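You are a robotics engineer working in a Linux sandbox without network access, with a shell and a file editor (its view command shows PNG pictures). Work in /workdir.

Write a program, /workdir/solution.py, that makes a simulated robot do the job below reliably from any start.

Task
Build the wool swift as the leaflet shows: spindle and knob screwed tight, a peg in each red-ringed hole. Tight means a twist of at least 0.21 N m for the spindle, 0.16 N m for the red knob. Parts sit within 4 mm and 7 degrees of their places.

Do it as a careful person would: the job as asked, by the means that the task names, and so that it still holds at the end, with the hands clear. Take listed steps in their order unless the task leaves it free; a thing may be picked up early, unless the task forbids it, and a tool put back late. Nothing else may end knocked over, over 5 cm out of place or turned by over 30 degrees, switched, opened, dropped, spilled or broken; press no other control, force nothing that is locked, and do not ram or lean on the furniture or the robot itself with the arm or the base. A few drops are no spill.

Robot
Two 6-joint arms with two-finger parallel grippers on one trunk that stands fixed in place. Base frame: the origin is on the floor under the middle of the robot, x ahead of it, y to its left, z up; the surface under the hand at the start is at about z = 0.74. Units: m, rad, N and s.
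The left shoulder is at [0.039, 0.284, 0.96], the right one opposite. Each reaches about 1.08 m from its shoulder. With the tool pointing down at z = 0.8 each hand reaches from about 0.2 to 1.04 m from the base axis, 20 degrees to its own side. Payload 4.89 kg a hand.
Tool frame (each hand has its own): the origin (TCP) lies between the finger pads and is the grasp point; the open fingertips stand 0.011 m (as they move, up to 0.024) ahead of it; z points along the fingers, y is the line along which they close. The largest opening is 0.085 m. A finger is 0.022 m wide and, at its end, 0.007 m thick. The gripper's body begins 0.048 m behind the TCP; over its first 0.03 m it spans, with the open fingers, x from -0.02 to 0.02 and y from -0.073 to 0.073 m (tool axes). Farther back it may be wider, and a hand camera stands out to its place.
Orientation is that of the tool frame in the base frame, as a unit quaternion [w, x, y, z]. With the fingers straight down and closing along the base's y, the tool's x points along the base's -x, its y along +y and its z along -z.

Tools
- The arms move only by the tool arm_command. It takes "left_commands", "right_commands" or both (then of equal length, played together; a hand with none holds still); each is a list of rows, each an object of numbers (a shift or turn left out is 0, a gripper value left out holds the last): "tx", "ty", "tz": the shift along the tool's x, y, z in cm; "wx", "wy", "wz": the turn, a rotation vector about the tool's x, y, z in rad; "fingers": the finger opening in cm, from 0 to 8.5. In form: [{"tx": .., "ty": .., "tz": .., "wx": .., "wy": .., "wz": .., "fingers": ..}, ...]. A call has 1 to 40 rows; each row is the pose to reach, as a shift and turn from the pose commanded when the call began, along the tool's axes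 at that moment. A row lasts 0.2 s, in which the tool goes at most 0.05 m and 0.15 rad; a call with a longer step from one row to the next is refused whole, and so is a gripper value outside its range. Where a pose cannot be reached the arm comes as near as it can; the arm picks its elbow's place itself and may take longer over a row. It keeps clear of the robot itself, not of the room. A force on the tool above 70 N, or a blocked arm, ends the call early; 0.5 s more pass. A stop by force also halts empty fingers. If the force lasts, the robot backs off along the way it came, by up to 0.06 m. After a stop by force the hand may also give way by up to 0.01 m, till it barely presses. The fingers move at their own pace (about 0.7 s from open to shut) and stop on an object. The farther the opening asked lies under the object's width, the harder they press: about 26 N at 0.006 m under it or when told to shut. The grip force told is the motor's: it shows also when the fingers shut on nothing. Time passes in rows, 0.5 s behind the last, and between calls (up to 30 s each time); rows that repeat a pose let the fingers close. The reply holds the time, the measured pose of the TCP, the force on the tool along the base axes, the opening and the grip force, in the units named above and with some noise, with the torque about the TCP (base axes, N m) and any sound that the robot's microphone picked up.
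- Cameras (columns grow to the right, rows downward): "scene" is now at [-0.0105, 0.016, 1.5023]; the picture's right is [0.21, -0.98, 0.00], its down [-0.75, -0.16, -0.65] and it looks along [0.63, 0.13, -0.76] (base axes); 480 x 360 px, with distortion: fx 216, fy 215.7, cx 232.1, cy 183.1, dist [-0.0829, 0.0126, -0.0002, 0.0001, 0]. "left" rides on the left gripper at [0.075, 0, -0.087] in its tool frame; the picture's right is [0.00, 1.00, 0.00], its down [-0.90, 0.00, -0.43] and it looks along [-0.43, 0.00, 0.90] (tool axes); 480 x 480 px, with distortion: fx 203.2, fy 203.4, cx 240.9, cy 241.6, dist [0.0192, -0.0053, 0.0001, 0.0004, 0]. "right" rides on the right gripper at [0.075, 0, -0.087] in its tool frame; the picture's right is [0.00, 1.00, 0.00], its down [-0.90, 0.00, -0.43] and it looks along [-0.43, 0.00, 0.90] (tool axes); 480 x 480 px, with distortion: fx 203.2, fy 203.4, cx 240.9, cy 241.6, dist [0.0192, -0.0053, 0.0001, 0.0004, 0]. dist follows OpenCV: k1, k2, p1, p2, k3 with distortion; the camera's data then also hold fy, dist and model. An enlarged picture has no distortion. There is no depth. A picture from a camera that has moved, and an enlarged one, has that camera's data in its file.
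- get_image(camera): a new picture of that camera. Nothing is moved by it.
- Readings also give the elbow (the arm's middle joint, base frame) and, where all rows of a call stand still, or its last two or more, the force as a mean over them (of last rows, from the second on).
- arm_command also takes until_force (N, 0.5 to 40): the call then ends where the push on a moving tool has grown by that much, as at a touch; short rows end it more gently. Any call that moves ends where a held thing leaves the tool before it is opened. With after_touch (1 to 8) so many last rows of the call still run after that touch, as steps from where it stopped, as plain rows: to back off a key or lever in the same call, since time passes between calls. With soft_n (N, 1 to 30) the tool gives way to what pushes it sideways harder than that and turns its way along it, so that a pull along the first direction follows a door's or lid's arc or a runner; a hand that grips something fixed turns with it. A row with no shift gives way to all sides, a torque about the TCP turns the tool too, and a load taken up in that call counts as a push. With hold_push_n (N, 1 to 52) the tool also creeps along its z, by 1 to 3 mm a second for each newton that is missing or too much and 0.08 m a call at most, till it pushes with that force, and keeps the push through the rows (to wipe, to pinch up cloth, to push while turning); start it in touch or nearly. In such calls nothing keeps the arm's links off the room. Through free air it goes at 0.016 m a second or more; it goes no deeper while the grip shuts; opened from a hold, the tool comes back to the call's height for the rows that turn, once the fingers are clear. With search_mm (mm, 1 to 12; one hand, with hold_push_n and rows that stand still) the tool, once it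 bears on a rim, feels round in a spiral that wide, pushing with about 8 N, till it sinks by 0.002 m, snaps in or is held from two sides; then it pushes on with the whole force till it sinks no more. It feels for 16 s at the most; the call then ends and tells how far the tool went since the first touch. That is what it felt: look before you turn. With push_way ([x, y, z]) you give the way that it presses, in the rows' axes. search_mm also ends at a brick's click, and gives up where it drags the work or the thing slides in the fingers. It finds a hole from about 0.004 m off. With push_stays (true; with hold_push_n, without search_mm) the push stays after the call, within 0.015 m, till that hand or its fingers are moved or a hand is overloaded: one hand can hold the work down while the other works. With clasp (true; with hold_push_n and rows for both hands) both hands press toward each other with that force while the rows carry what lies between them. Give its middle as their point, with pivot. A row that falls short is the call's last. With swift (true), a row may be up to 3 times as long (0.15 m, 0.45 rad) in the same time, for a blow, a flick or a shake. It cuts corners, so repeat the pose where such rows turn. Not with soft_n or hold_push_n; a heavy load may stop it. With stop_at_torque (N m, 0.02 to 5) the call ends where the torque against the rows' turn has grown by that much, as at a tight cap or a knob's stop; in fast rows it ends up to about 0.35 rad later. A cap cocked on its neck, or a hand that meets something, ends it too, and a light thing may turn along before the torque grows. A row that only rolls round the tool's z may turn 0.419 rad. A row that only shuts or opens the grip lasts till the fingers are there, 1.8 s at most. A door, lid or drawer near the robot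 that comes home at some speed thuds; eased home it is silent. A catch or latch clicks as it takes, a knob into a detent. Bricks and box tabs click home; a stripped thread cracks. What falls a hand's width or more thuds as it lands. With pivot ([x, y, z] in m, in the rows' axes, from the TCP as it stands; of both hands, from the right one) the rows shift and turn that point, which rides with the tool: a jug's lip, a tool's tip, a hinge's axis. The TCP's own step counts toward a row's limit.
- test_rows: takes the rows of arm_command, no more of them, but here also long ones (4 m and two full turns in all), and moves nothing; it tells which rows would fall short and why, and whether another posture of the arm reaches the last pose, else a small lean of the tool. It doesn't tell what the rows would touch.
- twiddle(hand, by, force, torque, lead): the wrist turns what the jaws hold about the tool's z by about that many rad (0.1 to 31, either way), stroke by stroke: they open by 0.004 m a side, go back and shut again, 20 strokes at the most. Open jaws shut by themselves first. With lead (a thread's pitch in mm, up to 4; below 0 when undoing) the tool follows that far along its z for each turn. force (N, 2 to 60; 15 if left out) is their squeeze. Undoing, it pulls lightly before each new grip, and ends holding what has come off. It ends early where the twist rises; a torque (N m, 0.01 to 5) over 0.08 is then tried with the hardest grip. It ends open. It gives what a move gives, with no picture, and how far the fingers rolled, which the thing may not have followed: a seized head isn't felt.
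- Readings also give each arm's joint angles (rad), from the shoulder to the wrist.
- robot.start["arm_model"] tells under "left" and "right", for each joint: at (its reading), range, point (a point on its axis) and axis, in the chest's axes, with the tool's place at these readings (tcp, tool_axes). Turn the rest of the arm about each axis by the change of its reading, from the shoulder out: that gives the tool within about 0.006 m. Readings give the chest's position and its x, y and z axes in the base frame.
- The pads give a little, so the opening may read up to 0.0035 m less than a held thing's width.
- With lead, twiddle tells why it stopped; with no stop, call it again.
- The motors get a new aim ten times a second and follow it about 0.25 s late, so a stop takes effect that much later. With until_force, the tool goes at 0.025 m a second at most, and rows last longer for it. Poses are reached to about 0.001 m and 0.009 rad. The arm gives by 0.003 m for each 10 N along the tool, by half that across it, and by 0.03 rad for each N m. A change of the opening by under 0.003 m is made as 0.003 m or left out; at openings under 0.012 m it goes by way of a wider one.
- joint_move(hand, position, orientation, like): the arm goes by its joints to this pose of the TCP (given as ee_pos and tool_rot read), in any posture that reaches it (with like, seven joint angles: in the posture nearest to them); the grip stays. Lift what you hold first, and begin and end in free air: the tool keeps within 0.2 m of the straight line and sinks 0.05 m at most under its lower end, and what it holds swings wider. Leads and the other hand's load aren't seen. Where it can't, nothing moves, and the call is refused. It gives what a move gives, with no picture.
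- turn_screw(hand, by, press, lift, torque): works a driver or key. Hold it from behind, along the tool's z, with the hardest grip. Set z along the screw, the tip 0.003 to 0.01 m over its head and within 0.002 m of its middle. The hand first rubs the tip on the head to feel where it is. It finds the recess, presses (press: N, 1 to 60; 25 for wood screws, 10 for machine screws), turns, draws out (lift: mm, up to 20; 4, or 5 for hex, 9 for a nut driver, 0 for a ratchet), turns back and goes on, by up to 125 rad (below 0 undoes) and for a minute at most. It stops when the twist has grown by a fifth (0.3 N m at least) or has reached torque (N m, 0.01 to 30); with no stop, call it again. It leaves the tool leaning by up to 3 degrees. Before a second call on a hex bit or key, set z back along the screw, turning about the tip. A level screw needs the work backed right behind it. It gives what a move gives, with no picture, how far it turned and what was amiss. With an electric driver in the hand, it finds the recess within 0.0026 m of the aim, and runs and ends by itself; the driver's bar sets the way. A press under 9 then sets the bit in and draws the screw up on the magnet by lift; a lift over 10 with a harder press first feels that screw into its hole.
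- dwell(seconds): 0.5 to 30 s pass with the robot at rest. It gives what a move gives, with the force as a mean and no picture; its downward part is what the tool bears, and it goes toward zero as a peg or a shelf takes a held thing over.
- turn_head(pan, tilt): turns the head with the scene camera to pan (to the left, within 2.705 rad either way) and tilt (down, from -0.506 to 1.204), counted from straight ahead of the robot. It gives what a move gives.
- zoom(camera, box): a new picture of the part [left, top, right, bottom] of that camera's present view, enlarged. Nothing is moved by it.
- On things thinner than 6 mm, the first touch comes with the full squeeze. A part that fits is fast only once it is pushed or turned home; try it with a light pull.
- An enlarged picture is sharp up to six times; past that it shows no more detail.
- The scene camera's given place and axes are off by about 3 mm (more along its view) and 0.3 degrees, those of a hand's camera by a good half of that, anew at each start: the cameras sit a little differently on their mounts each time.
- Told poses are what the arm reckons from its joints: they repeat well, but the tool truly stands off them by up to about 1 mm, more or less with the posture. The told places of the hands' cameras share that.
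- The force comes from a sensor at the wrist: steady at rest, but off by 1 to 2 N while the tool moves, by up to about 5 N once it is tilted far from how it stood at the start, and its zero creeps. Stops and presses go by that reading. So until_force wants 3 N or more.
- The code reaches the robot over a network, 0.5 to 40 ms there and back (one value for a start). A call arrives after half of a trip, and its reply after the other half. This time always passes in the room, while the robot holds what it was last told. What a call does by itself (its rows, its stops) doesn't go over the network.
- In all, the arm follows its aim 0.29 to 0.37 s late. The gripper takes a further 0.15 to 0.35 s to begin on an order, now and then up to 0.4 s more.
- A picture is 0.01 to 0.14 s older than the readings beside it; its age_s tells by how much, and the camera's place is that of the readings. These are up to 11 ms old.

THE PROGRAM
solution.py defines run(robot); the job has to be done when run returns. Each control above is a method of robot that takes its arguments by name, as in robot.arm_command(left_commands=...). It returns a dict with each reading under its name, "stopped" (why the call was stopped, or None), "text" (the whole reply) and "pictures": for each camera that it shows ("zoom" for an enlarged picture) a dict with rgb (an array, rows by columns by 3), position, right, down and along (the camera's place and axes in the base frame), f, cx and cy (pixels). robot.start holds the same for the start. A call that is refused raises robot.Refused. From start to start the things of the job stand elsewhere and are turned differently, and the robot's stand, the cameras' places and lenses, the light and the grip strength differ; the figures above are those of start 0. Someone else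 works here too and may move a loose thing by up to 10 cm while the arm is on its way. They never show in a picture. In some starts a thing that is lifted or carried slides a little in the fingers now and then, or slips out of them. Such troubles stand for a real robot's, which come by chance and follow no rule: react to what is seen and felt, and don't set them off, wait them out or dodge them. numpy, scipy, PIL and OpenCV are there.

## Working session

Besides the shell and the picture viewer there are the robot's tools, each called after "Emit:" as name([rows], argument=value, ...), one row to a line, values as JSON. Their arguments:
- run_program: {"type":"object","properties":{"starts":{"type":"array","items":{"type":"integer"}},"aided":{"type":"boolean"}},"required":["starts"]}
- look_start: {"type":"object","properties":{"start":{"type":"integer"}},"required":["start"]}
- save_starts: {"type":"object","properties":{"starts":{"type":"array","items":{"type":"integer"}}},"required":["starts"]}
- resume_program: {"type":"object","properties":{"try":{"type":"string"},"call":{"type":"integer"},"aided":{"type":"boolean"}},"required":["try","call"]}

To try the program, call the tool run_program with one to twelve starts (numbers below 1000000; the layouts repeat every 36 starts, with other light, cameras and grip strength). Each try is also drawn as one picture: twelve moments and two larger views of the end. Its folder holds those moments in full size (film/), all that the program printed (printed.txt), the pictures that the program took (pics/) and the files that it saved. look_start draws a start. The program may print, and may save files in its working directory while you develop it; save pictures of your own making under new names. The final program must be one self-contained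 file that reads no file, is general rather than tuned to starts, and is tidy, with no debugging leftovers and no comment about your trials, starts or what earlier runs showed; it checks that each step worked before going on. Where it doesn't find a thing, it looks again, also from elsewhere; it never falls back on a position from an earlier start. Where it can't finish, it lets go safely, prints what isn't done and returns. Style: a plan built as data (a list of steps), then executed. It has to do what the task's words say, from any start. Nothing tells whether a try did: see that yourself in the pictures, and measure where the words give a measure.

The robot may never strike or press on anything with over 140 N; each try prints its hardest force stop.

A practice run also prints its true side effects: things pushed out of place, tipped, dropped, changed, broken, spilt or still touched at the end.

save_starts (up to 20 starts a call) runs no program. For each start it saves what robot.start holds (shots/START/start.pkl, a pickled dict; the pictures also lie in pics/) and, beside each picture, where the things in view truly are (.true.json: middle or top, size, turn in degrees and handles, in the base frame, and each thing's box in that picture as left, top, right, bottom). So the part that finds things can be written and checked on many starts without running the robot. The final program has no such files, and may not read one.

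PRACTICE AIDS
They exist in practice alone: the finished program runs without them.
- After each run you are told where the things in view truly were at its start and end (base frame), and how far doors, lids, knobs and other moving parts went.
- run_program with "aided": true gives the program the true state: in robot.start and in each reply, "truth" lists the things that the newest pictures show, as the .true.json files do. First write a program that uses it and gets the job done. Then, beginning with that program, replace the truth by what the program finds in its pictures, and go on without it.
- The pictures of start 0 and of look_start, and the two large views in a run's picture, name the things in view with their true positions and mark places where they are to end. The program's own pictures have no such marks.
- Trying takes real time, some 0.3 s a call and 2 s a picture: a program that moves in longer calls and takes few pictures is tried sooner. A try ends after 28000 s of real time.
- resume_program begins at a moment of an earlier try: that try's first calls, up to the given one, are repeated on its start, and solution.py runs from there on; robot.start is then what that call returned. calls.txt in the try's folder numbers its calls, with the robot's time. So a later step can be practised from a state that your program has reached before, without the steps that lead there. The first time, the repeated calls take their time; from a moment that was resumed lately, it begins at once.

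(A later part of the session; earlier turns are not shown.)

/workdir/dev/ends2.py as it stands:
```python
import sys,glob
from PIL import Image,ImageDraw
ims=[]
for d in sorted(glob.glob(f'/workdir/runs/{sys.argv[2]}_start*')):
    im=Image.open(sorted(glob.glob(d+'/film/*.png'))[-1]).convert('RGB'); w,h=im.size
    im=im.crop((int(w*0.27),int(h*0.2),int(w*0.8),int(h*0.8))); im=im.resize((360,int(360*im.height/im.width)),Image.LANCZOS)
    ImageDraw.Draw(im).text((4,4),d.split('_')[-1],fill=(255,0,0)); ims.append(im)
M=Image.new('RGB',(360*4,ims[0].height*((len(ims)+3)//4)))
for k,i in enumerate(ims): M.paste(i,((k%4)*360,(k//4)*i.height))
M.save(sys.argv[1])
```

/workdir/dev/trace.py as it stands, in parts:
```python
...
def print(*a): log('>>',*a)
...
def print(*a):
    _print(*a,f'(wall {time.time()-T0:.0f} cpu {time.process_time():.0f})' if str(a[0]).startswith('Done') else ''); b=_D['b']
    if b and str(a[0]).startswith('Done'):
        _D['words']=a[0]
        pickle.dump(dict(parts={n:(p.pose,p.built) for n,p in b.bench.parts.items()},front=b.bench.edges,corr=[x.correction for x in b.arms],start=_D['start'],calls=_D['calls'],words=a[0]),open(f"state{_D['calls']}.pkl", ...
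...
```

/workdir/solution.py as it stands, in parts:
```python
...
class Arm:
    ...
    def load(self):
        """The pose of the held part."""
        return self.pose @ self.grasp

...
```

Emit:
run_program(starts=[251,252,253,254,255,257,258,259,260,261,262,263])

```text
start 251: the program ran to its end; ended at 1292 s after 386 calls; force stops 0; side effects: none; picture: runs/077_start251/film.png
truly, at the start (base frame, m): lower foot middle [0.777, 0.2, 0.753], turned 27.0 degrees; upper foot middle [0.96, 0.14, 0.753], turned 91.0 degrees; wooden spacer middle [0.739, -0.175, 0.775], turned -94.0 degrees; bearing ring middle [0.713, -0.111, 0.768], turned -94.0 degrees; dark arm middle [0.796, 0.43, 0.749], turned -2.0 degrees; pale arm middle [0.912, 0.567, 0.749], turned -170.0 degrees; brass collar middle [0.659, -0.17, 0.768], turned -94.0 degrees; peg middle [0.922, -0.124, 0.798], turned -94.0 degrees; peg middle [0.919, -0.184, 0.798], turned -94.0 degrees; peg middle [0.867, -0.121, 0.798], turned -94.0 degrees; peg middle [0.864, -0.181, 0.798], turned -94.0 degrees; spindle middle [0.899, -0.297, 0.753], turned 175.0 degrees; red knob middle [0.804, -0.182, 0.776], turned -94.0 degrees; parts board middle [0.786, -0.146, 0.752], turned -94.0 degrees
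truly, at the end (base frame, m): lower foot middle [0.613, 0.093, 0.753], turned -61.0 degrees; upper foot middle [0.613, 0.093, 0.753], turned 29.0 degrees; wooden spacer middle [0.613, 0.093, 0.791], turned -88.0 degrees; bearing ring middle [0.613, 0.093, 0.806], turned -96.0 degrees; dark arm middle [0.613, 0.093, 0.82], turned -17.0 degrees; pale arm middle [0.613, 0.093, 0.82], turned -108.0 degrees; brass collar middle [0.613, 0.093, 0.833], turned -59.0 degrees; peg middle [0.568, -0.05, 0.863], turned -66.0 degrees; peg middle [0.658, 0.236, 0.863], turned -57.0 degrees; peg middle [0.47, 0.138, 0.863], turned -62.0 degrees; peg middle [0.756, 0.048, 0.863], turned -71.0 degrees; spindle middle [0.613, 0.093, 0.798], turned -175.0 degrees; red knob middle [0.613, 0.093, 0.852], turned -88.0 degrees
Done: find the parts.
Done: make room for the swift.
Done: lay the lower foot, notch up.
Done: check the cameras.
Done: lay the upper foot across it.
Done: stand the spindle in the feet.
Done: screw the spindle tight.
Done: slide on the wooden spacer.
Done: slide on the bearing ring.
Done: slide on the dark arm, notch up.
Trouble: the left arm was stopped on its way: stopped in row 6 (left hand): the held thing left the tool; the commanded pose is now the measured one.
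Looking for the pale arm.
Done: lay the pale arm across it.
Done: slide on the brass collar.
Done: set the red knob on the spindle.
Done: keep the arms off the feet's ends.
Done: screw the knob tight.
Done: set the arms between the feet.
Done: put in peg 1.
Done: put in peg 2.
Done: put in peg 3.
Done: put in peg 4.
Done: check the arms' angle.
Done: check that all pegs stand.
Done: move the hands clear.

start 252: the program ran to its end; ended at 1159 s after 384 calls; force stops 0; side effects: none; picture: runs/077_start252/film.png
truly, at the start (base frame, m): lower foot middle [0.838, 0.058, 0.753], turned 81.0 degrees; upper foot middle [0.62, -0.085, 0.753], turned -171.0 degrees; wooden spacer middle [0.778, -0.272, 0.775], turned -95.0 degrees; bearing ring middle [0.753, -0.207, 0.768], turned -95.0 degrees; dark arm middle [0.799, 0.361, 0.749], turned 44.0 degrees; pale arm middle [0.839, 0.561, 0.749], turned 0.0 degrees; brass collar middle [0.698, -0.265, 0.768], turned -95.0 degrees; peg middle [0.963, -0.226, 0.798], turned -95.0 degrees; peg middle [0.957, -0.286, 0.798], turned -95.0 degrees; peg middle [0.908, -0.221, 0.798], turned -95.0 degrees; peg middle [0.903, -0.281, 0.798], turned -95.0 degrees; spindle middle [0.756, 0.08, 0.753], turned 82.0 degrees; red knob middle [0.842, -0.28, 0.776], turned -95.0 degrees
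truly, at the end (base frame, m): lower foot middle [0.532, 0.049, 0.753], turned -1.0 degrees; upper foot middle [0.532, 0.049, 0.753], turned -90.0 degrees; wooden spacer middle [0.532, 0.048, 0.791], turned -112.0 degrees; bearing ring middle [0.533, 0.048, 0.806], turned -87.0 degrees; dark arm middle [0.532, 0.049, 0.82], turned 42.0 degrees; pale arm middle [0.532, 0.049, 0.82], turned -47.0 degrees; brass collar middle [0.532, 0.049, 0.833], turned -60.0 degrees; peg middle [0.634, -0.061, 0.864], turned -92.0 degrees; peg middle [0.43, 0.159, 0.863], turned -47.0 degrees; peg middle [0.421, -0.052, 0.863], turned -78.0 degrees; peg middle [0.643, 0.15, 0.863], turned -63.0 degrees; spindle middle [0.532, 0.049, 0.798], turned 139.0 degrees; red knob middle [0.532, 0.049, 0.852], turned -113.0 degrees
Done: find the parts.
Done: make room for the swift.
Done: lay the lower foot, notch up.
Done: check the cameras.
Done: lay the upper foot across it.
Trouble: the left arm was stopped on its way: stopped in row 6 (left hand): the held thing left the tool; the commanded pose is now the measured one.
Looking for the spindle.
Done: stand the spindle in the feet.
Done: screw the spindle tight.
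Done: slide on the wooden spacer.
Done: slide on the bearing ring.
Done: slide on the dark arm, notch up.
Done: lay the pale arm across it.
Done: slide on the brass collar.
Done: set the red knob on the spindle.
Done: keep the arms off the feet's ends.
Done: screw the knob tight.
Done: set the arms between the feet.
Done: put in peg 1.
Done: put in peg 2.
Done: put in peg 3.
Done: put in peg 4.
Done: check the arms' angle.
Done: check that all pegs stand.
Done: move the hands clear.

start 253: the program ran to its end; ended at 1226 s after 359 calls; force stops 0; side effects: none; picture: runs/077_start253/film.png
truly, at the start (base frame, m): lower foot middle [0.813, 0.265, 0.753], turned -166.0 degrees; upper foot middle [0.719, 0.091, 0.753], turned -34.0 degrees; wooden spacer middle [0.669, -0.144, 0.775], turned -90.0 degrees; bearing ring middle [0.638, -0.082, 0.768], turned -90.0 degrees; dark arm middle [0.878, 0.43, 0.749], turned 9.0 degrees; pale arm middle [0.822, 0.638, 0.749], turned 5.0 degrees; brass collar middle [0.589, -0.145, 0.768], turned -90.0 degrees; peg middle [0.848, -0.081, 0.798], turned -90.0 degrees; peg middle [0.849, -0.141, 0.798], turned -90.0 degrees; peg middle [0.793, -0.081, 0.798], turned -90.0 degrees; peg middle [0.794, -0.141, 0.798], turned -90.0 degrees; spindle middle [0.842, -0.254, 0.753], turned -178.0 degrees; red knob middle [0.734, -0.146, 0.776], turned -90.0 degrees; parts board middle [0.713, -0.112, 0.752], turned -90.0 degrees
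truly, at the end (base frame, m): lower foot middle [0.514, 0.133, 0.753], turned 120.0 degrees; upper foot middle [0.514, 0.134, 0.753], turned 30.0 degrees; bearing ring middle [0.515, 0.133, 0.806], turned -96.0 degrees; dark arm middle [0.514, 0.133, 0.82], turned -15.0 degrees; pale arm middle [0.514, 0.133, 0.82], turned -105.0 degrees; peg middle [0.475, -0.011, 0.863], turned -75.0 degrees; peg middle [0.554, 0.278, 0.863], turned -61.0 degrees; peg middle [0.37, 0.172, 0.863], turned -59.0 degrees; peg middle [0.659, 0.094, 0.863], turned -60.0 degrees; red knob middle [0.514, 0.133, 0.852], turned -98.0 degrees; sieve plate middle [0.66, -0.83, 0.752], turned -90.0 degrees; lavender basket middle [0.72, -0.745, 0.775], turned -90.0 degrees
Done: find the parts.
Done: make room for the swift.
Done: lay the lower foot, notch up.
Done: check the cameras.
Done: lay the upper foot across it.
Done: stand the spindle in the feet.
Done: screw the spindle tight.
Done: slide on the wooden spacer.
Done: slide on the bearing ring.
Done: slide on the dark arm, notch up.
Done: lay the pale arm across it.
Done: slide on the brass collar.
Done: set the red knob on the spindle.
Done: keep the arms off the feet's ends.
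Done: screw the knob tight.
Done: set the arms between the feet.
Done: put in peg 1.
Done: put in peg 2.
Done: put in peg 3.
Done: put in peg 4.
Done: check the arms' angle.
Done: check that all pegs stand.
Done: move the hands clear.

start 254: the program ran to its end; ended at 1275 s after 411 calls; force stops 0; side effects: none; picture: runs/077_start254/film.png
truly, at the start (base frame, m): lower foot middle [0.874, 0.145, 0.753], turned -99.0 degrees; upper foot middle [0.75, 0.161, 0.753], turned 106.0 degrees; wooden spacer middle [0.699, -0.274, 0.775], turned -96.0 degrees; bearing ring middle [0.676, -0.209, 0.768], turned -96.0 degrees; dark arm middle [0.692, 0.367, 0.749], turned 170.0 degrees; pale arm middle [0.821, 0.487, 0.749], turned -5.0 degrees; brass collar middle [0.62, -0.266, 0.768], turned -96.0 degrees; peg middle [0.885, -0.231, 0.798], turned -96.0 degrees; peg middle [0.879, -0.291, 0.798], turned -96.0 degrees; peg middle [0.83, -0.225, 0.798], turned -96.0 degrees; peg middle [0.824, -0.285, 0.798], turned -96.0 degrees; spindle middle [0.846, -0.09, 0.753], turned -24.0 degrees; red knob middle [0.764, -0.284, 0.776], turned -96.0 degrees; parts board middle [0.747, -0.247, 0.752], turned -96.0 degrees; leaflet middle [1.06, -0.233, 0.873], turned -93.0 degrees
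truly, at the end (base frame, m): lower foot middle [0.564, 0.071, 0.753], turned 89.0 degrees; upper foot middle [0.564, 0.072, 0.753], turned 179.0 degrees; wooden spacer middle [0.565, 0.071, 0.791], turned -89.0 degrees; bearing ring middle [0.565, 0.071, 0.806], turned -173.0 degrees; dark arm middle [0.564, 0.071, 0.82], turned 134.0 degrees; pale arm middle [0.564, 0.071, 0.82], turned 43.0 degrees; brass collar middle [0.564, 0.071, 0.833], turned -62.0 degrees; peg middle [0.455, -0.032, 0.863], turned -59.0 degrees; peg middle [0.673, 0.174, 0.864], turned -62.0 degrees; peg middle [0.461, 0.179, 0.863], turned -61.0 degrees; peg middle [0.668, -0.037, 0.863], turned -77.0 degrees; red knob middle [0.564, 0.071, 0.852], turned -89.0 degrees
Done: find the parts.
Done: make room for the swift.
Done: lay the lower foot, notch up.
Done: check the cameras.
Done: lay the upper foot across it.
Done: stand the spindle in the feet.
Done: screw the spindle tight.
Done: slide on the wooden spacer.
Looking for the bearing ring.
Done: slide on the bearing ring.
Done: slide on the dark arm, notch up.
Trouble: the left arm was stopped on its way: stopped in row 5 (left hand): the held thing left the tool; the commanded pose is now the measured one.
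Looking for the pale arm.
Done: lay the pale arm across it.
Done: slide on the brass collar.
Done: set the red knob on the spindle.
Done: keep the arms off the feet's ends.
Done: screw the knob tight.
Done: set the arms between the feet.
Done: put in peg 1.
Done: put in peg 2.
Done: put in peg 3.
Done: put in peg 4.
Done: check the arms' angle.
Done: check that all pegs stand.
Done: move the hands clear.

start 255: the program ran to its end; ended at 1091 s after 359 calls; force stops 0; side effects: none; picture: runs/077_start255/film.png
truly, at the start (base frame, m): lower foot middle [0.867, 0.168, 0.753], turned -114.0 degrees; upper foot middle [0.64, 0.024, 0.753], turned 79.0 degrees; wooden spacer middle [0.7, -0.226, 0.775], turned -88.0 degrees; bearing ring middle [0.668, -0.165, 0.768], turned -88.0 degrees; dark arm middle [0.833, 0.44, 0.749], turned -177.0 degrees; pale arm middle [0.621, 0.642, 0.749], turned -46.0 degrees; brass collar middle [0.62, -0.228, 0.768], turned -88.0 degrees; peg middle [0.878, -0.159, 0.798], turned -88.0 degrees; peg middle [0.88, -0.219, 0.798], turned -88.0 degrees; peg middle [0.823, -0.161, 0.798], turned -88.0 degrees; peg middle [0.825, -0.221, 0.798], turned -88.0 degrees; spindle middle [0.897, -0.031, 0.753], turned 103.0 degrees; red knob middle [0.765, -0.227, 0.776], turned -88.0 degrees; parts board middle [0.744, -0.193, 0.752], turned -88.0 degrees
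truly, at the end (base frame, m): lower foot middle [0.518, 0.109, 0.753], turned 89.0 degrees; upper foot middle [0.518, 0.11, 0.753], turned -1.0 degrees; wooden spacer middle [0.518, 0.109, 0.791], turned -70.0 degrees; bearing ring middle [0.518, 0.109, 0.806], turned -65.0 degrees; dark arm middle [0.518, 0.109, 0.82], turned 134.0 degrees; pale arm middle [0.518, 0.11, 0.82], turned 43.0 degrees; brass collar middle [0.518, 0.109, 0.833], turned -48.0 degrees; peg middle [0.41, 0.006, 0.864], turned -61.0 degrees; peg middle [0.627, 0.213, 0.863], turned -62.0 degrees; peg middle [0.414, 0.218, 0.863], turned -46.0 degrees; peg middle [0.622, 0.001, 0.863], turned -61.0 degrees; spindle middle [0.518, 0.109, 0.798], turned 132.0 degrees; red knob middle [0.518, 0.109, 0.852], turned -69.0 degrees; lavender basket middle [0.67, -0.795, 0.775], turned -90.0 degrees; sieve plate middle [0.61, -0.88, 0.752], turned -90.0 degrees
Done: find the parts.
Done: make room for the swift.
Done: lay the lower foot, notch up.
Done: check the cameras.
Done: lay the upper foot across it.
Done: stand the spindle in the feet.
Done: screw the spindle tight.
Done: slide on the wooden spacer.
Done: slide on the bearing ring.
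Done: slide on the dark arm, notch up.
Done: lay the pale arm across it.
Done: slide on the brass collar.
Done: set the red knob on the spindle.
Done: keep the arms off the feet's ends.
Done: screw the knob tight.
Done: set the arms between the feet.
Done: put in peg 1.
Done: put in peg 2.
Done: put in peg 3.
Done: put in peg 4.
Done: check the arms' angle.
Done: check that all pegs stand.
Done: move the hands clear.

start 257: the program ran to its end; ended at 1107 s after 352 calls; force stops 0; side effects: none; picture: runs/077_start257/film.png
truly, at the start (base frame, m): lower foot middle [0.776, 0.185, 0.753], turned 79.0 degrees; upper foot middle [0.71, -0.039, 0.753], turned 157.0 degrees; wooden spacer middle [0.778, -0.26, 0.775], turned -92.0 degrees; bearing ring middle [0.75, -0.197, 0.768], turned -92.0 degrees; dark arm middle [0.821, 0.414, 0.749], turned 6.0 degrees; pale arm middle [0.807, 0.643, 0.749], turned -156.0 degrees; brass collar middle [0.698, -0.257, 0.768], turned -92.0 degrees; peg middle [0.96, -0.204, 0.798], turned -92.0 degrees; peg middle [0.958, -0.264, 0.798], turned -92.0 degrees; peg middle [0.905, -0.202, 0.798], turned -92.0 degrees; peg middle [0.903, -0.262, 0.798], turned -92.0 degrees; spindle middle [0.564, -0.202, 0.752], turned -130.0 degrees; red knob middle [0.843, -0.265, 0.776], turned -92.0 degrees; parts board middle [0.824, -0.23, 0.752], turned -92.0 degrees
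truly, at the end (base frame, m): lower foot middle [0.528, 0.111, 0.753], turned -1.0 degrees; upper foot middle [0.528, 0.111, 0.753], turned 89.0 degrees; wooden spacer middle [0.528, 0.111, 0.791], turned -116.0 degrees; bearing ring middle [0.528, 0.11, 0.806], turned -85.0 degrees; dark arm middle [0.528, 0.11, 0.82], turned 43.0 degrees; pale arm middle [0.528, 0.11, 0.82], turned 134.0 degrees; brass collar middle [0.528, 0.11, 0.833], turned -60.0 degrees; peg middle [0.632, 0.002, 0.863], turned -75.0 degrees; peg middle [0.424, 0.219, 0.863], turned -60.0 degrees; peg middle [0.419, 0.007, 0.863], turned -76.0 degrees; peg middle [0.637, 0.213, 0.863], turned -47.0 degrees; spindle middle [0.528, 0.111, 0.798], turned -167.0 degrees; red knob middle [0.528, 0.111, 0.852], turned -118.0 degrees
Done: find the parts.
Done: make room for the swift.
Done: lay the lower foot, notch up.
Done: check the cameras.
Done: lay the upper foot across it.
Done: stand the spindle in the feet.
Done: screw the spindle tight.
Done: slide on the wooden spacer.
Done: slide on the bearing ring.
Done: slide on the dark arm, notch up.
Done: lay the pale arm across it.
Done: slide on the brass collar.
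Done: set the red knob on the spindle.
Done: keep the arms off the feet's ends.
Done: screw the knob tight.
Done: set the arms between the feet.
Done: put in peg 1.
Done: put in peg 2.
Done: put in peg 3.
Done: put in peg 4.
Done: check the arms' angle.
Done: check that all pegs stand.
Done: move the hands clear.

start 258: the program ran to its end; ended at 1137 s after 378 calls; force stops 0; side effects: none; picture: runs/077_start258/film.png
truly, at the start (base frame, m): lower foot middle [0.868, 0.255, 0.753], turned 106.0 degrees; upper foot middle [0.657, 0.075, 0.753], turned 119.0 degrees; wooden spacer middle [0.715, -0.187, 0.775], turned -95.0 degrees; bearing ring middle [0.69, -0.123, 0.768], turned -95.0 degrees; dark arm middle [0.84, 0.489, 0.749], turned -2.0 degrees; pale arm middle [0.829, 0.622, 0.749], turned 5.0 degrees; brass collar middle [0.635, -0.181, 0.768], turned -95.0 degrees; peg middle [0.899, -0.14, 0.798], turned -95.0 degrees; peg middle [0.894, -0.2, 0.798], turned -95.0 degrees; peg middle [0.844, -0.135, 0.798], turned -95.0 degrees; peg middle [0.84, -0.195, 0.798], turned -95.0 degrees; spindle middle [0.89, 0.026, 0.753], turned 53.0 degrees; red knob middle [0.779, -0.195, 0.776], turned -95.0 degrees; parts board middle [0.762, -0.159, 0.752], turned -95.0 degrees
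truly, at the end (base frame, m): lower foot middle [0.534, 0.089, 0.753], turned 119.0 degrees; upper foot middle [0.533, 0.089, 0.753], turned -151.0 degrees; wooden spacer middle [0.534, 0.088, 0.791], turned -86.0 degrees; bearing ring middle [0.534, 0.088, 0.806], turned -85.0 degrees; dark arm middle [0.534, 0.088, 0.82], turned -17.0 degrees; pale arm middle [0.534, 0.088, 0.82], turned 73.0 degrees; brass collar middle [0.534, 0.088, 0.833], turned -58.0 degrees; peg middle [0.578, 0.232, 0.863], turned -62.0 degrees; peg middle [0.49, -0.055, 0.863], turned -77.0 degrees; peg middle [0.677, 0.044, 0.863], turned -76.0 degrees; peg middle [0.39, 0.133, 0.863], turned -47.0 degrees; spindle middle [0.534, 0.089, 0.798], turned 107.0 degrees; red knob middle [0.534, 0.089, 0.852], turned -87.0 degrees; sieve plate middle [0.66, -0.83, 0.752], turned -90.0 degrees; lavender basket middle [0.72, -0.745, 0.775], turned -90.0 degrees
Done: find the parts.
Done: make room for the swift.
Done: lay the lower foot, notch up.
Done: check the cameras.
Done: lay the upper foot across it.
Done: stand the spindle in the feet.
Done: screw the spindle tight.
Done: slide on the wooden spacer.
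Done: slide on the bearing ring.
Done: slide on the dark arm, notch up.
Done: lay the pale arm across it.
Done: slide on the brass collar.
Done: set the red knob on the spindle.
Done: keep the arms off the feet's ends.
Done: screw the knob tight.
Done: set the arms between the feet.
Done: put in peg 1.
Done: put in peg 2.
Done: put in peg 3.
Done: put in peg 4.
Done: check the arms' angle.
Done: check that all pegs stand.
Done: move the hands clear.

start 259: the program ran to its end; ended at 1223 s after 381 calls; force stops 0; side effects: none; picture: runs/077_start259/film.png
truly, at the start (base frame, m): lower foot middle [0.814, 0.372, 0.753], turned 3.0 degrees; upper foot middle [0.643, 0.097, 0.753], turned -72.0 degrees; wooden spacer middle [0.734, -0.195, 0.775], turned -99.0 degrees; bearing ring middle [0.713, -0.129, 0.768], turned -99.0 degrees; dark arm middle [0.758, 0.466, 0.749], turned -2.0 degrees; pale arm middle [0.892, 0.582, 0.749], turned 0.0 degrees; brass collar middle [0.654, -0.182, 0.768], turned -99.0 degrees; peg middle [0.921, -0.161, 0.798], turned -99.0 degrees; peg middle [0.912, -0.22, 0.798], turned -99.0 degrees; peg middle [0.867, -0.153, 0.798], turned -99.0 degrees; peg middle [0.857, -0.212, 0.798], turned -99.0 degrees; spindle middle [0.884, 0.163, 0.753], turned 37.0 degrees; red knob middle [0.797, -0.208, 0.776], turned -99.0 degrees; parts board middle [0.783, -0.17, 0.752], turned -99.0 degrees
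truly, at the end (base frame, m): lower foot middle [0.566, 0.118, 0.753], turned -75.0 degrees; upper foot middle [0.567, 0.118, 0.753], turned -165.0 degrees; bearing ring middle [0.567, 0.117, 0.806], turned -84.0 degrees; dark arm middle [0.566, 0.117, 0.82], turned -32.0 degrees; pale arm middle [0.566, 0.118, 0.82], turned 57.0 degrees; peg middle [0.485, -0.009, 0.863], turned -78.0 degrees; peg middle [0.647, 0.244, 0.863], turned -96.0 degrees; peg middle [0.439, 0.198, 0.863], turned -63.0 degrees; peg middle [0.693, 0.037, 0.863], turned -77.0 degrees; spindle middle [0.566, 0.118, 0.798], turned 107.0 degrees; red knob middle [0.566, 0.118, 0.852], turned -92.0 degrees
Done: find the parts.
Done: make room for the swift.
Done: lay the lower foot, notch up.
Done: check the cameras.
Done: lay the upper foot across it.
Done: stand the spindle in the feet.
Done: screw the spindle tight.
Done: slide on the wooden spacer.
Done: slide on the bearing ring.
Trouble: the left arm was stopped on its way: stopped in row 5 (left hand): the held thing left the tool; the commanded pose is now the measured one.
Looking for the dark arm.
Done: slide on the dark arm, notch up.
Done: lay the pale arm across it.
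Done: slide on the brass collar.
Done: set the red knob on the spindle.
Done: keep the arms off the feet's ends.
Done: screw the knob tight.
Done: set the arms between the feet.
Done: put in peg 1.
Done: put in peg 2.
Done: put in peg 3.
Done: put in peg 4.
Done: check the arms' angle.
Done: check that all pegs stand.
Done: move the hands clear.

start 260: the program ran to its end; ended at 1186 s after 358 calls; force stops 0; side effects: none; picture: runs/077_start260/film.png
truly, at the start (base frame, m): lower foot middle [0.836, 0.094, 0.753], turned 12.0 degrees; upper foot middle [0.589, 0.195, 0.753], turned 98.0 degrees; wooden spacer middle [0.624, -0.157, 0.775], turned -93.0 degrees; bearing ring middle [0.597, -0.094, 0.768], turned -93.0 degrees; dark arm middle [0.805, 0.625, 0.749], turned 66.0 degrees; pale arm middle [0.617, 0.384, 0.749], turned -179.0 degrees; brass collar middle [0.544, -0.153, 0.768], turned -93.0 degrees; peg middle [0.807, -0.105, 0.798], turned -93.0 degrees; peg middle [0.804, -0.165, 0.798], turned -93.0 degrees; peg middle [0.752, -0.102, 0.798], turned -93.0 degrees; peg middle [0.749, -0.162, 0.798], turned -93.0 degrees; spindle middle [0.599, -0.204, 0.752], turned -144.0 degrees; red knob middle [0.689, -0.163, 0.776], turned -93.0 degrees; parts board middle [0.67, -0.127, 0.752], turned -93.0 degrees; leaflet middle [0.975, -0.192, 0.873], turned -84.0 degrees
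truly, at the end (base frame, m): lower foot middle [0.444, 0.132, 0.753], turned -62.0 degrees; upper foot middle [0.444, 0.132, 0.753], turned -151.0 degrees; wooden spacer middle [0.443, 0.132, 0.791], turned -104.0 degrees; bearing ring middle [0.444, 0.132, 0.806], turned -113.0 degrees; dark arm middle [0.443, 0.132, 0.82], turned -18.0 degrees; pale arm middle [0.443, 0.132, 0.82], turned -109.0 degrees; brass collar middle [0.443, 0.132, 0.833], turned -64.0 degrees; peg middle [0.395, -0.011, 0.862], turned -78.0 degrees; peg middle [0.492, 0.273, 0.864], turned -65.0 degrees; peg middle [0.301, 0.179, 0.863], turned -48.0 degrees; peg middle [0.585, 0.084, 0.863], turned -64.0 degrees; spindle middle [0.444, 0.132, 0.798], turned 107.0 degrees; red knob middle [0.444, 0.132, 0.852], turned -105.0 degrees; lavender basket middle [0.62, -0.795, 0.775], turned -90.0 degrees; sieve plate middle [0.56, -0.88, 0.752], turned -90.0 degrees; onion dome middle [0.715, -0.795, 0.775], turned -90.0 degrees
Done: find the parts.
Done: make room for the swift.
Done: lay the lower foot, notch up.
Done: check the cameras.
Done: lay the upper foot across it.
Done: stand the spindle in the feet.
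Done: screw the spindle tight.
Done: slide on the wooden spacer.
Done: slide on the bearing ring.
Done: slide on the dark arm, notch up.
Done: lay the pale arm across it.
Done: slide on the brass collar.
Done: set the red knob on the spindle.
Done: keep the arms off the feet's ends.
Done: screw the knob tight.
Done: set the arms between the feet.
Done: put in peg 1.
Done: put in peg 2.
Done: put in peg 3.
Done: put in peg 4.
Done: check the arms' angle.
Done: check that all pegs stand.
Done: move the hands clear.

start 261: the program ran to its end; ended at 1078 s after 354 calls; force stops 0; side effects: none; picture: runs/077_start261/film.png
truly, at the start (base frame, m): lower foot middle [0.727, 0.202, 0.753], turned 155.0 degrees; upper foot middle [0.715, 0.079, 0.753], turned 0.0 degrees; wooden spacer middle [0.66, -0.208, 0.775], turned -111.0 degrees; bearing ring middle [0.654, -0.14, 0.768], turned -111.0 degrees; dark arm middle [0.744, 0.386, 0.749], turned -2.0 degrees; pale arm middle [0.768, 0.554, 0.749], turned 146.0 degrees; brass collar middle [0.585, -0.179, 0.768], turned -111.0 degrees; peg middle [0.85, -0.216, 0.798], turned -111.0 degrees; peg middle [0.828, -0.271, 0.798], turned -111.0 degrees; peg middle [0.799, -0.196, 0.798], turned -111.0 degrees; peg middle [0.777, -0.252, 0.798], turned -111.0 degrees; spindle middle [0.713, -0.397, 0.753], turned -171.0 degrees; red knob middle [0.719, -0.235, 0.776], turned -111.0 degrees; parts board middle [0.713, -0.195, 0.752], turned -111.0 degrees
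truly, at the end (base frame, m): lower foot middle [0.506, 0.132, 0.753], turned 89.0 degrees; upper foot middle [0.506, 0.132, 0.753], turned -1.0 degrees; wooden spacer middle [0.506, 0.132, 0.791], turned -100.0 degrees; bearing ring middle [0.506, 0.132, 0.806], turned -100.0 degrees; dark arm middle [0.506, 0.131, 0.82], turned -48.0 degrees; pale arm middle [0.505, 0.131, 0.82], turned -139.0 degrees; brass collar middle [0.505, 0.131, 0.833], turned -79.0 degrees; peg middle [0.618, 0.23, 0.864], turned -79.0 degrees; peg middle [0.393, 0.032, 0.863], turned -78.0 degrees; peg middle [0.606, 0.02, 0.863], turned -94.0 degrees; peg middle [0.406, 0.243, 0.863], turned -63.0 degrees; spindle middle [0.506, 0.132, 0.798], turned -149.0 degrees; red knob middle [0.506, 0.132, 0.852], turned -126.0 degrees; lavender basket middle [0.62, -0.895, 0.775], turned -90.0 degrees
Done: find the parts.
Done: make room for the swift.
Done: lay the lower foot, notch up.
Done: check the cameras.
Done: lay the upper foot across it.
Done: stand the spindle in the feet.
Done: screw the spindle tight.
Done: slide on the wooden spacer.
Done: slide on the bearing ring.
Done: slide on the dark arm, notch up.
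Done: lay the pale arm across it.
Done: slide on the brass collar.
Done: set the red knob on the spindle.
Done: keep the arms off the feet's ends.
Done: screw the knob tight.
Done: set the arms between the feet.
Done: put in peg 1.
Done: put in peg 2.
Done: put in peg 3.
Done: put in peg 4.
Done: check the arms' angle.
Done: check that all pegs stand.
Done: move the hands clear.

start 262: the program ran to its end; ended at 1296 s after 429 calls; force stops 0; side effects: none; picture: runs/077_start262/film.png
truly, at the start (base frame, m): lower foot middle [0.819, 0.309, 0.753], turned 12.0 degrees; upper foot middle [0.894, 0.098, 0.753], turned -96.0 degrees; wooden spacer middle [0.659, -0.198, 0.775], turned -83.0 degrees; bearing ring middle [0.622, -0.14, 0.768], turned -83.0 degrees; dark arm middle [0.782, 0.468, 0.749], turned 9.0 degrees; pale arm middle [0.785, 0.605, 0.749], turned 6.0 degrees; brass collar middle [0.58, -0.207, 0.768], turned -83.0 degrees; peg middle [0.831, -0.115, 0.798], turned -83.0 degrees; peg middle [0.838, -0.175, 0.798], turned -83.0 degrees; peg middle [0.776, -0.122, 0.798], turned -83.0 degrees; peg middle [0.783, -0.181, 0.798], turned -83.0 degrees; spindle middle [0.935, -0.263, 0.753], turned 89.0 degrees; red knob middle [0.724, -0.193, 0.776], turned -83.0 degrees; parts board middle [0.7, -0.161, 0.752], turned -83.0 degrees
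truly, at the end (base frame, m): lower foot middle [0.55, 0.109, 0.753], turned 0.0 degrees; upper foot middle [0.55, 0.109, 0.753], turned 90.0 degrees; wooden spacer middle [0.55, 0.11, 0.791], turned -91.0 degrees; bearing ring middle [0.55, 0.109, 0.806], turned -69.0 degrees; dark arm middle [0.55, 0.109, 0.82], turned 44.0 degrees; pale arm middle [0.55, 0.109, 0.82], turned -46.0 degrees; brass collar middle [0.55, 0.11, 0.833], turned -47.0 degrees; peg middle [0.655, 0.002, 0.863], turned -76.0 degrees; peg middle [0.445, 0.216, 0.863], turned -48.0 degrees; peg middle [0.442, 0.005, 0.863], turned -61.0 degrees; peg middle [0.658, 0.214, 0.863], turned -45.0 degrees; spindle middle [0.55, 0.109, 0.798], turned 144.0 degrees; red knob middle [0.55, 0.109, 0.852], turned -93.0 degrees; sieve plate middle [0.66, -0.83, 0.752], turned -90.0 degrees; lavender basket middle [0.72, -0.745, 0.775], turned -90.0 degrees
Done: find the parts.
Done: make room for the swift.
Trouble: the left arm was stopped on its way: stopped in row 7 (left hand): the held thing left the tool; the commanded pose is now the measured one.
Looking for the lower foot.
Trouble: the left arm was stopped on its way: stopped in row 9 (left hand): the held thing left the tool; the commanded pose is now the measured one.
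Looking for the lower foot.
Done: lay the lower foot, notch up.
Done: check the cameras.
Done: lay the upper foot across it.
Done: stand the spindle in the feet.
Done: screw the spindle tight.
Done: slide on the wooden spacer.
Done: slide on the bearing ring.
Trouble: the left arm was stopped on its way: stopped in row 4 (left hand): the held thing left the tool; the commanded pose is now the measured one.
Looking for the dark arm.
Done: slide on the dark arm, notch up.
Done: lay the pale arm across it.
Done: slide on the brass collar.
Done: set the red knob on the spindle.
Done: keep the arms off the feet's ends.
Done: screw the knob tight.
Done: set the arms between the feet.
Done: put in peg 1.
Done: put in peg 2.
Done: put in peg 3.
Done: put in peg 4.
Done: check the arms' angle.
Done: check that all pegs stand.
Done: move the hands clear.

start 263: the program ran to its end; ended at 1394 s after 546 calls; force stops 0; side effects: none; picture: runs/077_start263/film.png
truly, at the start (base frame, m): lower foot middle [0.632, 0.093, 0.753], turned 119.0 degrees; upper foot middle [0.791, -0.132, 0.753], turned 2.0 degrees; wooden spacer middle [0.634, -0.293, 0.775], turned -90.0 degrees; bearing ring middle [0.603, -0.231, 0.768], turned -90.0 degrees; dark arm middle [0.817, 0.286, 0.749], turned -10.0 degrees; pale arm middle [0.75, 0.479, 0.749], turned -30.0 degrees; brass collar middle [0.554, -0.294, 0.768], turned -90.0 degrees; peg middle [0.813, -0.23, 0.798], turned -90.0 degrees; peg middle [0.814, -0.29, 0.798], turned -90.0 degrees; peg middle [0.758, -0.23, 0.798], turned -90.0 degrees; peg middle [0.759, -0.29, 0.798], turned -90.0 degrees; spindle middle [0.788, 0.034, 0.753], turned -148.0 degrees; red knob middle [0.699, -0.296, 0.776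], turned -90.0 degrees; parts board middle [0.678, -0.261, 0.752], turned -90.0 degrees
truly, at the end (base frame, m): lower foot middle [0.519, 0.051, 0.753], turned 179.0 degrees; upper foot middle [0.52, 0.05, 0.753], turned 90.0 degrees; wooden spacer middle [0.519, 0.05, 0.791], turned 125.0 degrees; bearing ring middle [0.52, 0.05, 0.806], turned -81.0 degrees; dark arm middle [0.519, 0.05, 0.82], turned 44.0 degrees; pale arm middle [0.519, 0.051, 0.82], turned -46.0 degrees; brass collar middle [0.519, 0.051, 0.833], turned -61.0 degrees; peg middle [0.416, 0.159, 0.863], turned -61.0 degrees; peg middle [0.622, -0.058, 0.864], turned -46.0 degrees; peg middle [0.628, 0.154, 0.863], turned -61.0 degrees; peg middle [0.41, -0.053, 0.863], turned -62.0 degrees; spindle middle [0.519, 0.051, 0.798], turned 81.0 degrees; red knob middle [0.519, 0.051, 0.852], turned -106.0 degrees; lavender basket middle [0.67, -0.845, 0.775], turned -90.0 degrees
Done: find the parts.
Done: make room for the swift.
Done: lay the lower foot, notch up.
Done: check the cameras.
Done: lay the upper foot across it.
Trouble: the spindle does not go in.
Done: stand the spindle in the feet.
Done: screw the spindle tight.
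Trouble: the right arm was stopped on its way: stopped in row 17 (right hand): the held thing left the tool; the commanded pose is now the measured one.
Trouble: the spacer does not sit in its place.
Looking for the spacer.
Done: slide on the wooden spacer.
Done: slide on the bearing ring.
Done: slide on the dark arm, notch up.
Done: lay the pale arm across it.
Done: slide on the brass collar.
Done: set the red knob on the spindle.
Done: keep the arms off the feet's ends.
Done: screw the knob tight.
Done: set the arms between the feet.
Done: put in peg 1.
Done: put in peg 2.
Done: put in peg 3.
Done: put in peg 4.
Done: check the arms' angle.
Done: check that all pegs stand.
Done: move the hands clear.
```

```bash
cd /workdir && cat src/*.py | diff - solution.py && python3 dev/ends2.py /tmp/m.png 077; python3 - <<'EOF'
import json,glob,numpy as np
np.set_printoptions(precision=3,suppress=True)
fs=sorted(glob.glob('/workdir/runs/077_start263/pics/*_zoom.json'),key=lambda f:int(f.split('/')[-1].split('_')[0]))
for f in fs:
    n=int(f.split('/')[-1].split('_')[0])
    if 80<n<290: print(n,np.array(json.load(open(f))['position']),end='; ')
EOF
```

```text
82 [0.522 0.013 0.902]; 87 [0.767 0.019 0.93 ]; 91 [0.765 0.025 0.88 ]; 96 [0.411 0.116 0.836]; 98 [0.403 0.12  0.866]; 144 [0.404 0.117 0.871]; 146 [0.399 0.121 0.869]; 188 [0.4   0.12  0.877]; 231 [0.408 0.285 0.913]; 239 [0.435 0.054 1.139]; 240 [0.435 0.054 1.139]; 242 [ 0.467 -0.022  1.146]; 243 [ 0.467 -0.022  1.146]; 245 [0.456 0.012 0.912]; 249 [0.405 0.269 0.926]; 252 [0.406 0.272 0.876]; 256 [0.407 0.119 0.854]; 262 [0.407 0.118 0.915]; 264 [0.518 0.281 0.838]; 273 [ 0.5   -0.02   0.985]; 287 [ 0.549 -0.057  0.937]; 
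```

View /tmp/m.png

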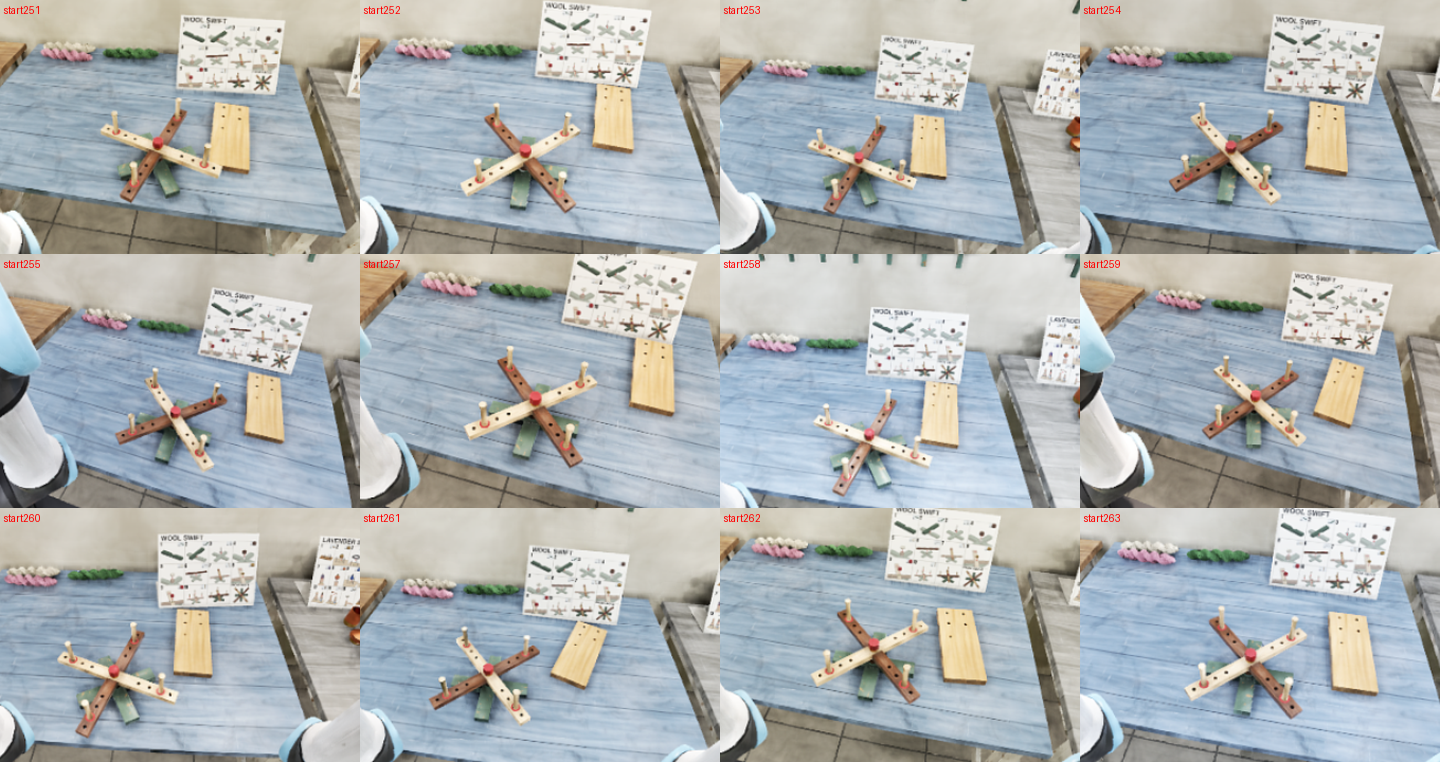

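```bash
cd /workdir && cat src/*.py | cmp - solution.py && cmp solution.py dev/solution_v9.py && wc -l solution.py && python3 -m py_compile solution.py && python3 dev/lint.py | grep -v "unused local"; grep -nE "open\(|pickle|np\.load|imread|imwrite|truth|\.save\(" solution.py; grep -niE "start [0-9]|trial|earlier run|debug|TODO" solution.py; ls; ls -d */ | head -50
```

```text
2296 solution.py
unknown attributes ['Refused', 'start', 'x']
long lines 0 of 2296
__pycache__
dev
pics
runs
shots
solution.py
src
start0
__pycache__/
dev/
pics/
runs/
shots/
src/
start0/
```

```bash
cd /workdir && sed -n 1,60p solution.py && echo ...... && cat src/j_plan.py
```

```text
"""Builds the wool swift of the leaflet with two arms and their hand cameras.

Every part has a small model. A survey finds the parts roughly, and before each grasp and each
fit the model's edges are matched to a close picture. The leaflet's steps are listed in PLAN.
"""
import functools
import itertools
from dataclasses import dataclass, field, replace

import cv2
import numpy as np
from scipy.optimize import linprog
from scipy.spatial.transform import Rotation

MM = 0.001
DEG = np.pi / 180
TABLE = 0.74
X, Y, Z = np.eye(3)


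class Trouble(Exception):
    """A step did not go as it should."""


def succeeds(action, *arguments):
    try:
        action(*arguments)
    except Trouble as trouble:
        print(f"Trouble: {trouble}.")
        return False
    return True


# ---------------------------------------------------------------- poses and solids

def frame(place=(0, 0, 0), turn=(0, 0, 0)):
    """A 4 x 4 pose from a place and a rotation vector."""
    pose = np.eye(4)
    pose[:3, :3] = cv2.Rodrigues(np.array(turn, float))[0]
    pose[:3, 3] = place
    return pose


def spin(turn):
    return frame(turn=turn)


def inverse(pose):
    back = np.eye(4)
    back[:3, :3] = pose[:3, :3].T
    back[:3, 3] = -pose[:3, :3].T @ pose[:3, 3]
    return back


def carry(pose, points):
    """Points of a frame, given in the frame that holds its pose."""
    return np.asarray(points) @ pose[:3, :3].T + pose[:3, 3]


def raised(pose, height):
......


# ---------------------------------------------------------------- the plan

@dataclass(eq=False)
class Step:
    """What is to be done and by which skill, whether it may change places with the like steps after it,
    and which earlier steps are to be done again if it fails."""
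    words: str
    skill: object
    arguments: tuple = ()
    in_any_order: bool = False
    redo: tuple = ()


def fitting(words, name, seat, in_any_order=False):
    return Step(words, Builder.fit, (name, seat), in_any_order)


BASE = ("upper foot", "spindle")
CROSS = ("dark arm", "spindle")
SPINDLE_SEAT = Seat("upper foot", (0, 0, 20), 0, 13.5, 7.5, ("lower foot",))
ARM_SEAT = Seat("lower foot", (0, 0, 67), 45, 40, 0, BASE)
KNOB_SEAT = Seat("pale arm", (0, 0, 32), 0, 3.7, 7.7, CROSS)
SPINDLE_SCREWING = Screwing(Hold(30, 8, 12), Hold(1.5, 32, 12), -6, 0.21)
KNOB_SCREWING = Screwing(KNOB.holds[0], KNOB.holds[0], -12.5, 0.16)
PEG_SEATS = {"peg 1": Seat("dark arm", (RED_RING, 0, 9), 0, 15), "peg 2": Seat("dark arm", (-RED_RING, 0, 9), 0, 15),
             "peg 3": Seat("pale arm", (RED_RING, 0, 9), 0, 15), "peg 4": Seat("pale arm", (-RED_RING, 0, 9), 0, 15)}
PEGGING = (*(fitting(f"put in {name}", name, seat, in_any_order=True) for name, seat in PEG_SEATS.items()),
           Step("check the arms' angle", Builder.align, (ARM_SEAT,)))
PLAN = [
    Step("find the parts", Builder.survey),
    Step("make room for the swift", Builder.make_room, ("spindle",)),
    Step("lay the lower foot, notch up", Builder.found, ("lower foot",)),
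    Step("check the cameras", Builder.calibrate, ("lower foot",)),
    fitting("lay the upper foot across it", "upper foot", Seat("lower foot", (0, 0, 0), 90, 13)),
    fitting("stand the spindle in the feet", "spindle", SPINDLE_SEAT),
    Step("screw the spindle tight", Builder.screw, ("spindle", SPINDLE_SEAT, SPINDLE_SCREWING)),
    fitting("slide on the wooden spacer", "spacer", Seat("lower foot", (0, 0, 38), 0, 71, 0, BASE)),
    fitting("slide on the bearing ring", "bearing ring", Seat("lower foot", (0, 0, 53.5), 0, 49, 0, BASE)),
    fitting("slide on the dark arm, notch up", "dark arm", ARM_SEAT),
    fitting("lay the pale arm across it", "pale arm", Seat("dark arm", (0, 0, 0), 90, 31, 0, ("spindle",))),
    fitting("slide on the brass collar", "collar", Seat("pale arm", (0, 0, 13.5), 0, 22, 0, CROSS)),
    fitting("set the red knob on the spindle", "knob", KNOB_SEAT),
    Step("keep the arms off the feet's ends", Builder.align, (ARM_SEAT,)),
    Step("screw the knob tight", Builder.screw, ("knob", KNOB_SEAT, KNOB_SCREWING)),
    Step("set the arms between the feet", Builder.align, (ARM_SEAT,)),
    *PEGGING,
    Step("check that all pegs stand", Builder.inspect, (PEG_SEATS,), redo=PEGGING),
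    Step("move the hands clear", Builder.withdraw),
]
TRIES = 10


def run(robot):
    """Carries out the plan. After a trouble the hands are freed and the step is tried again, if need be later."""
    builder, steps, failures = Builder(robot), list(PLAN), dict.fromkeys(PLAN, 0)
    while steps:
        step = steps[0]
        if succeeds(step.skill, builder, *step.arguments):
            print(f"Done: {steps.pop(0).words}.")
            continue
        failures[step] += 1
        if not builder.recover() or failures[step] == TRIES:
            succeeds(builder.withdraw)
            print(f"Not done: {'; '.join(each.words for each in steps)}.")
            return
        if step.in_any_order and failures[step] > 1:
            steps.insert(sum(each.in_any_order for each in steps) - 1, steps.pop(0))
        steps[:0] = step.redo
```

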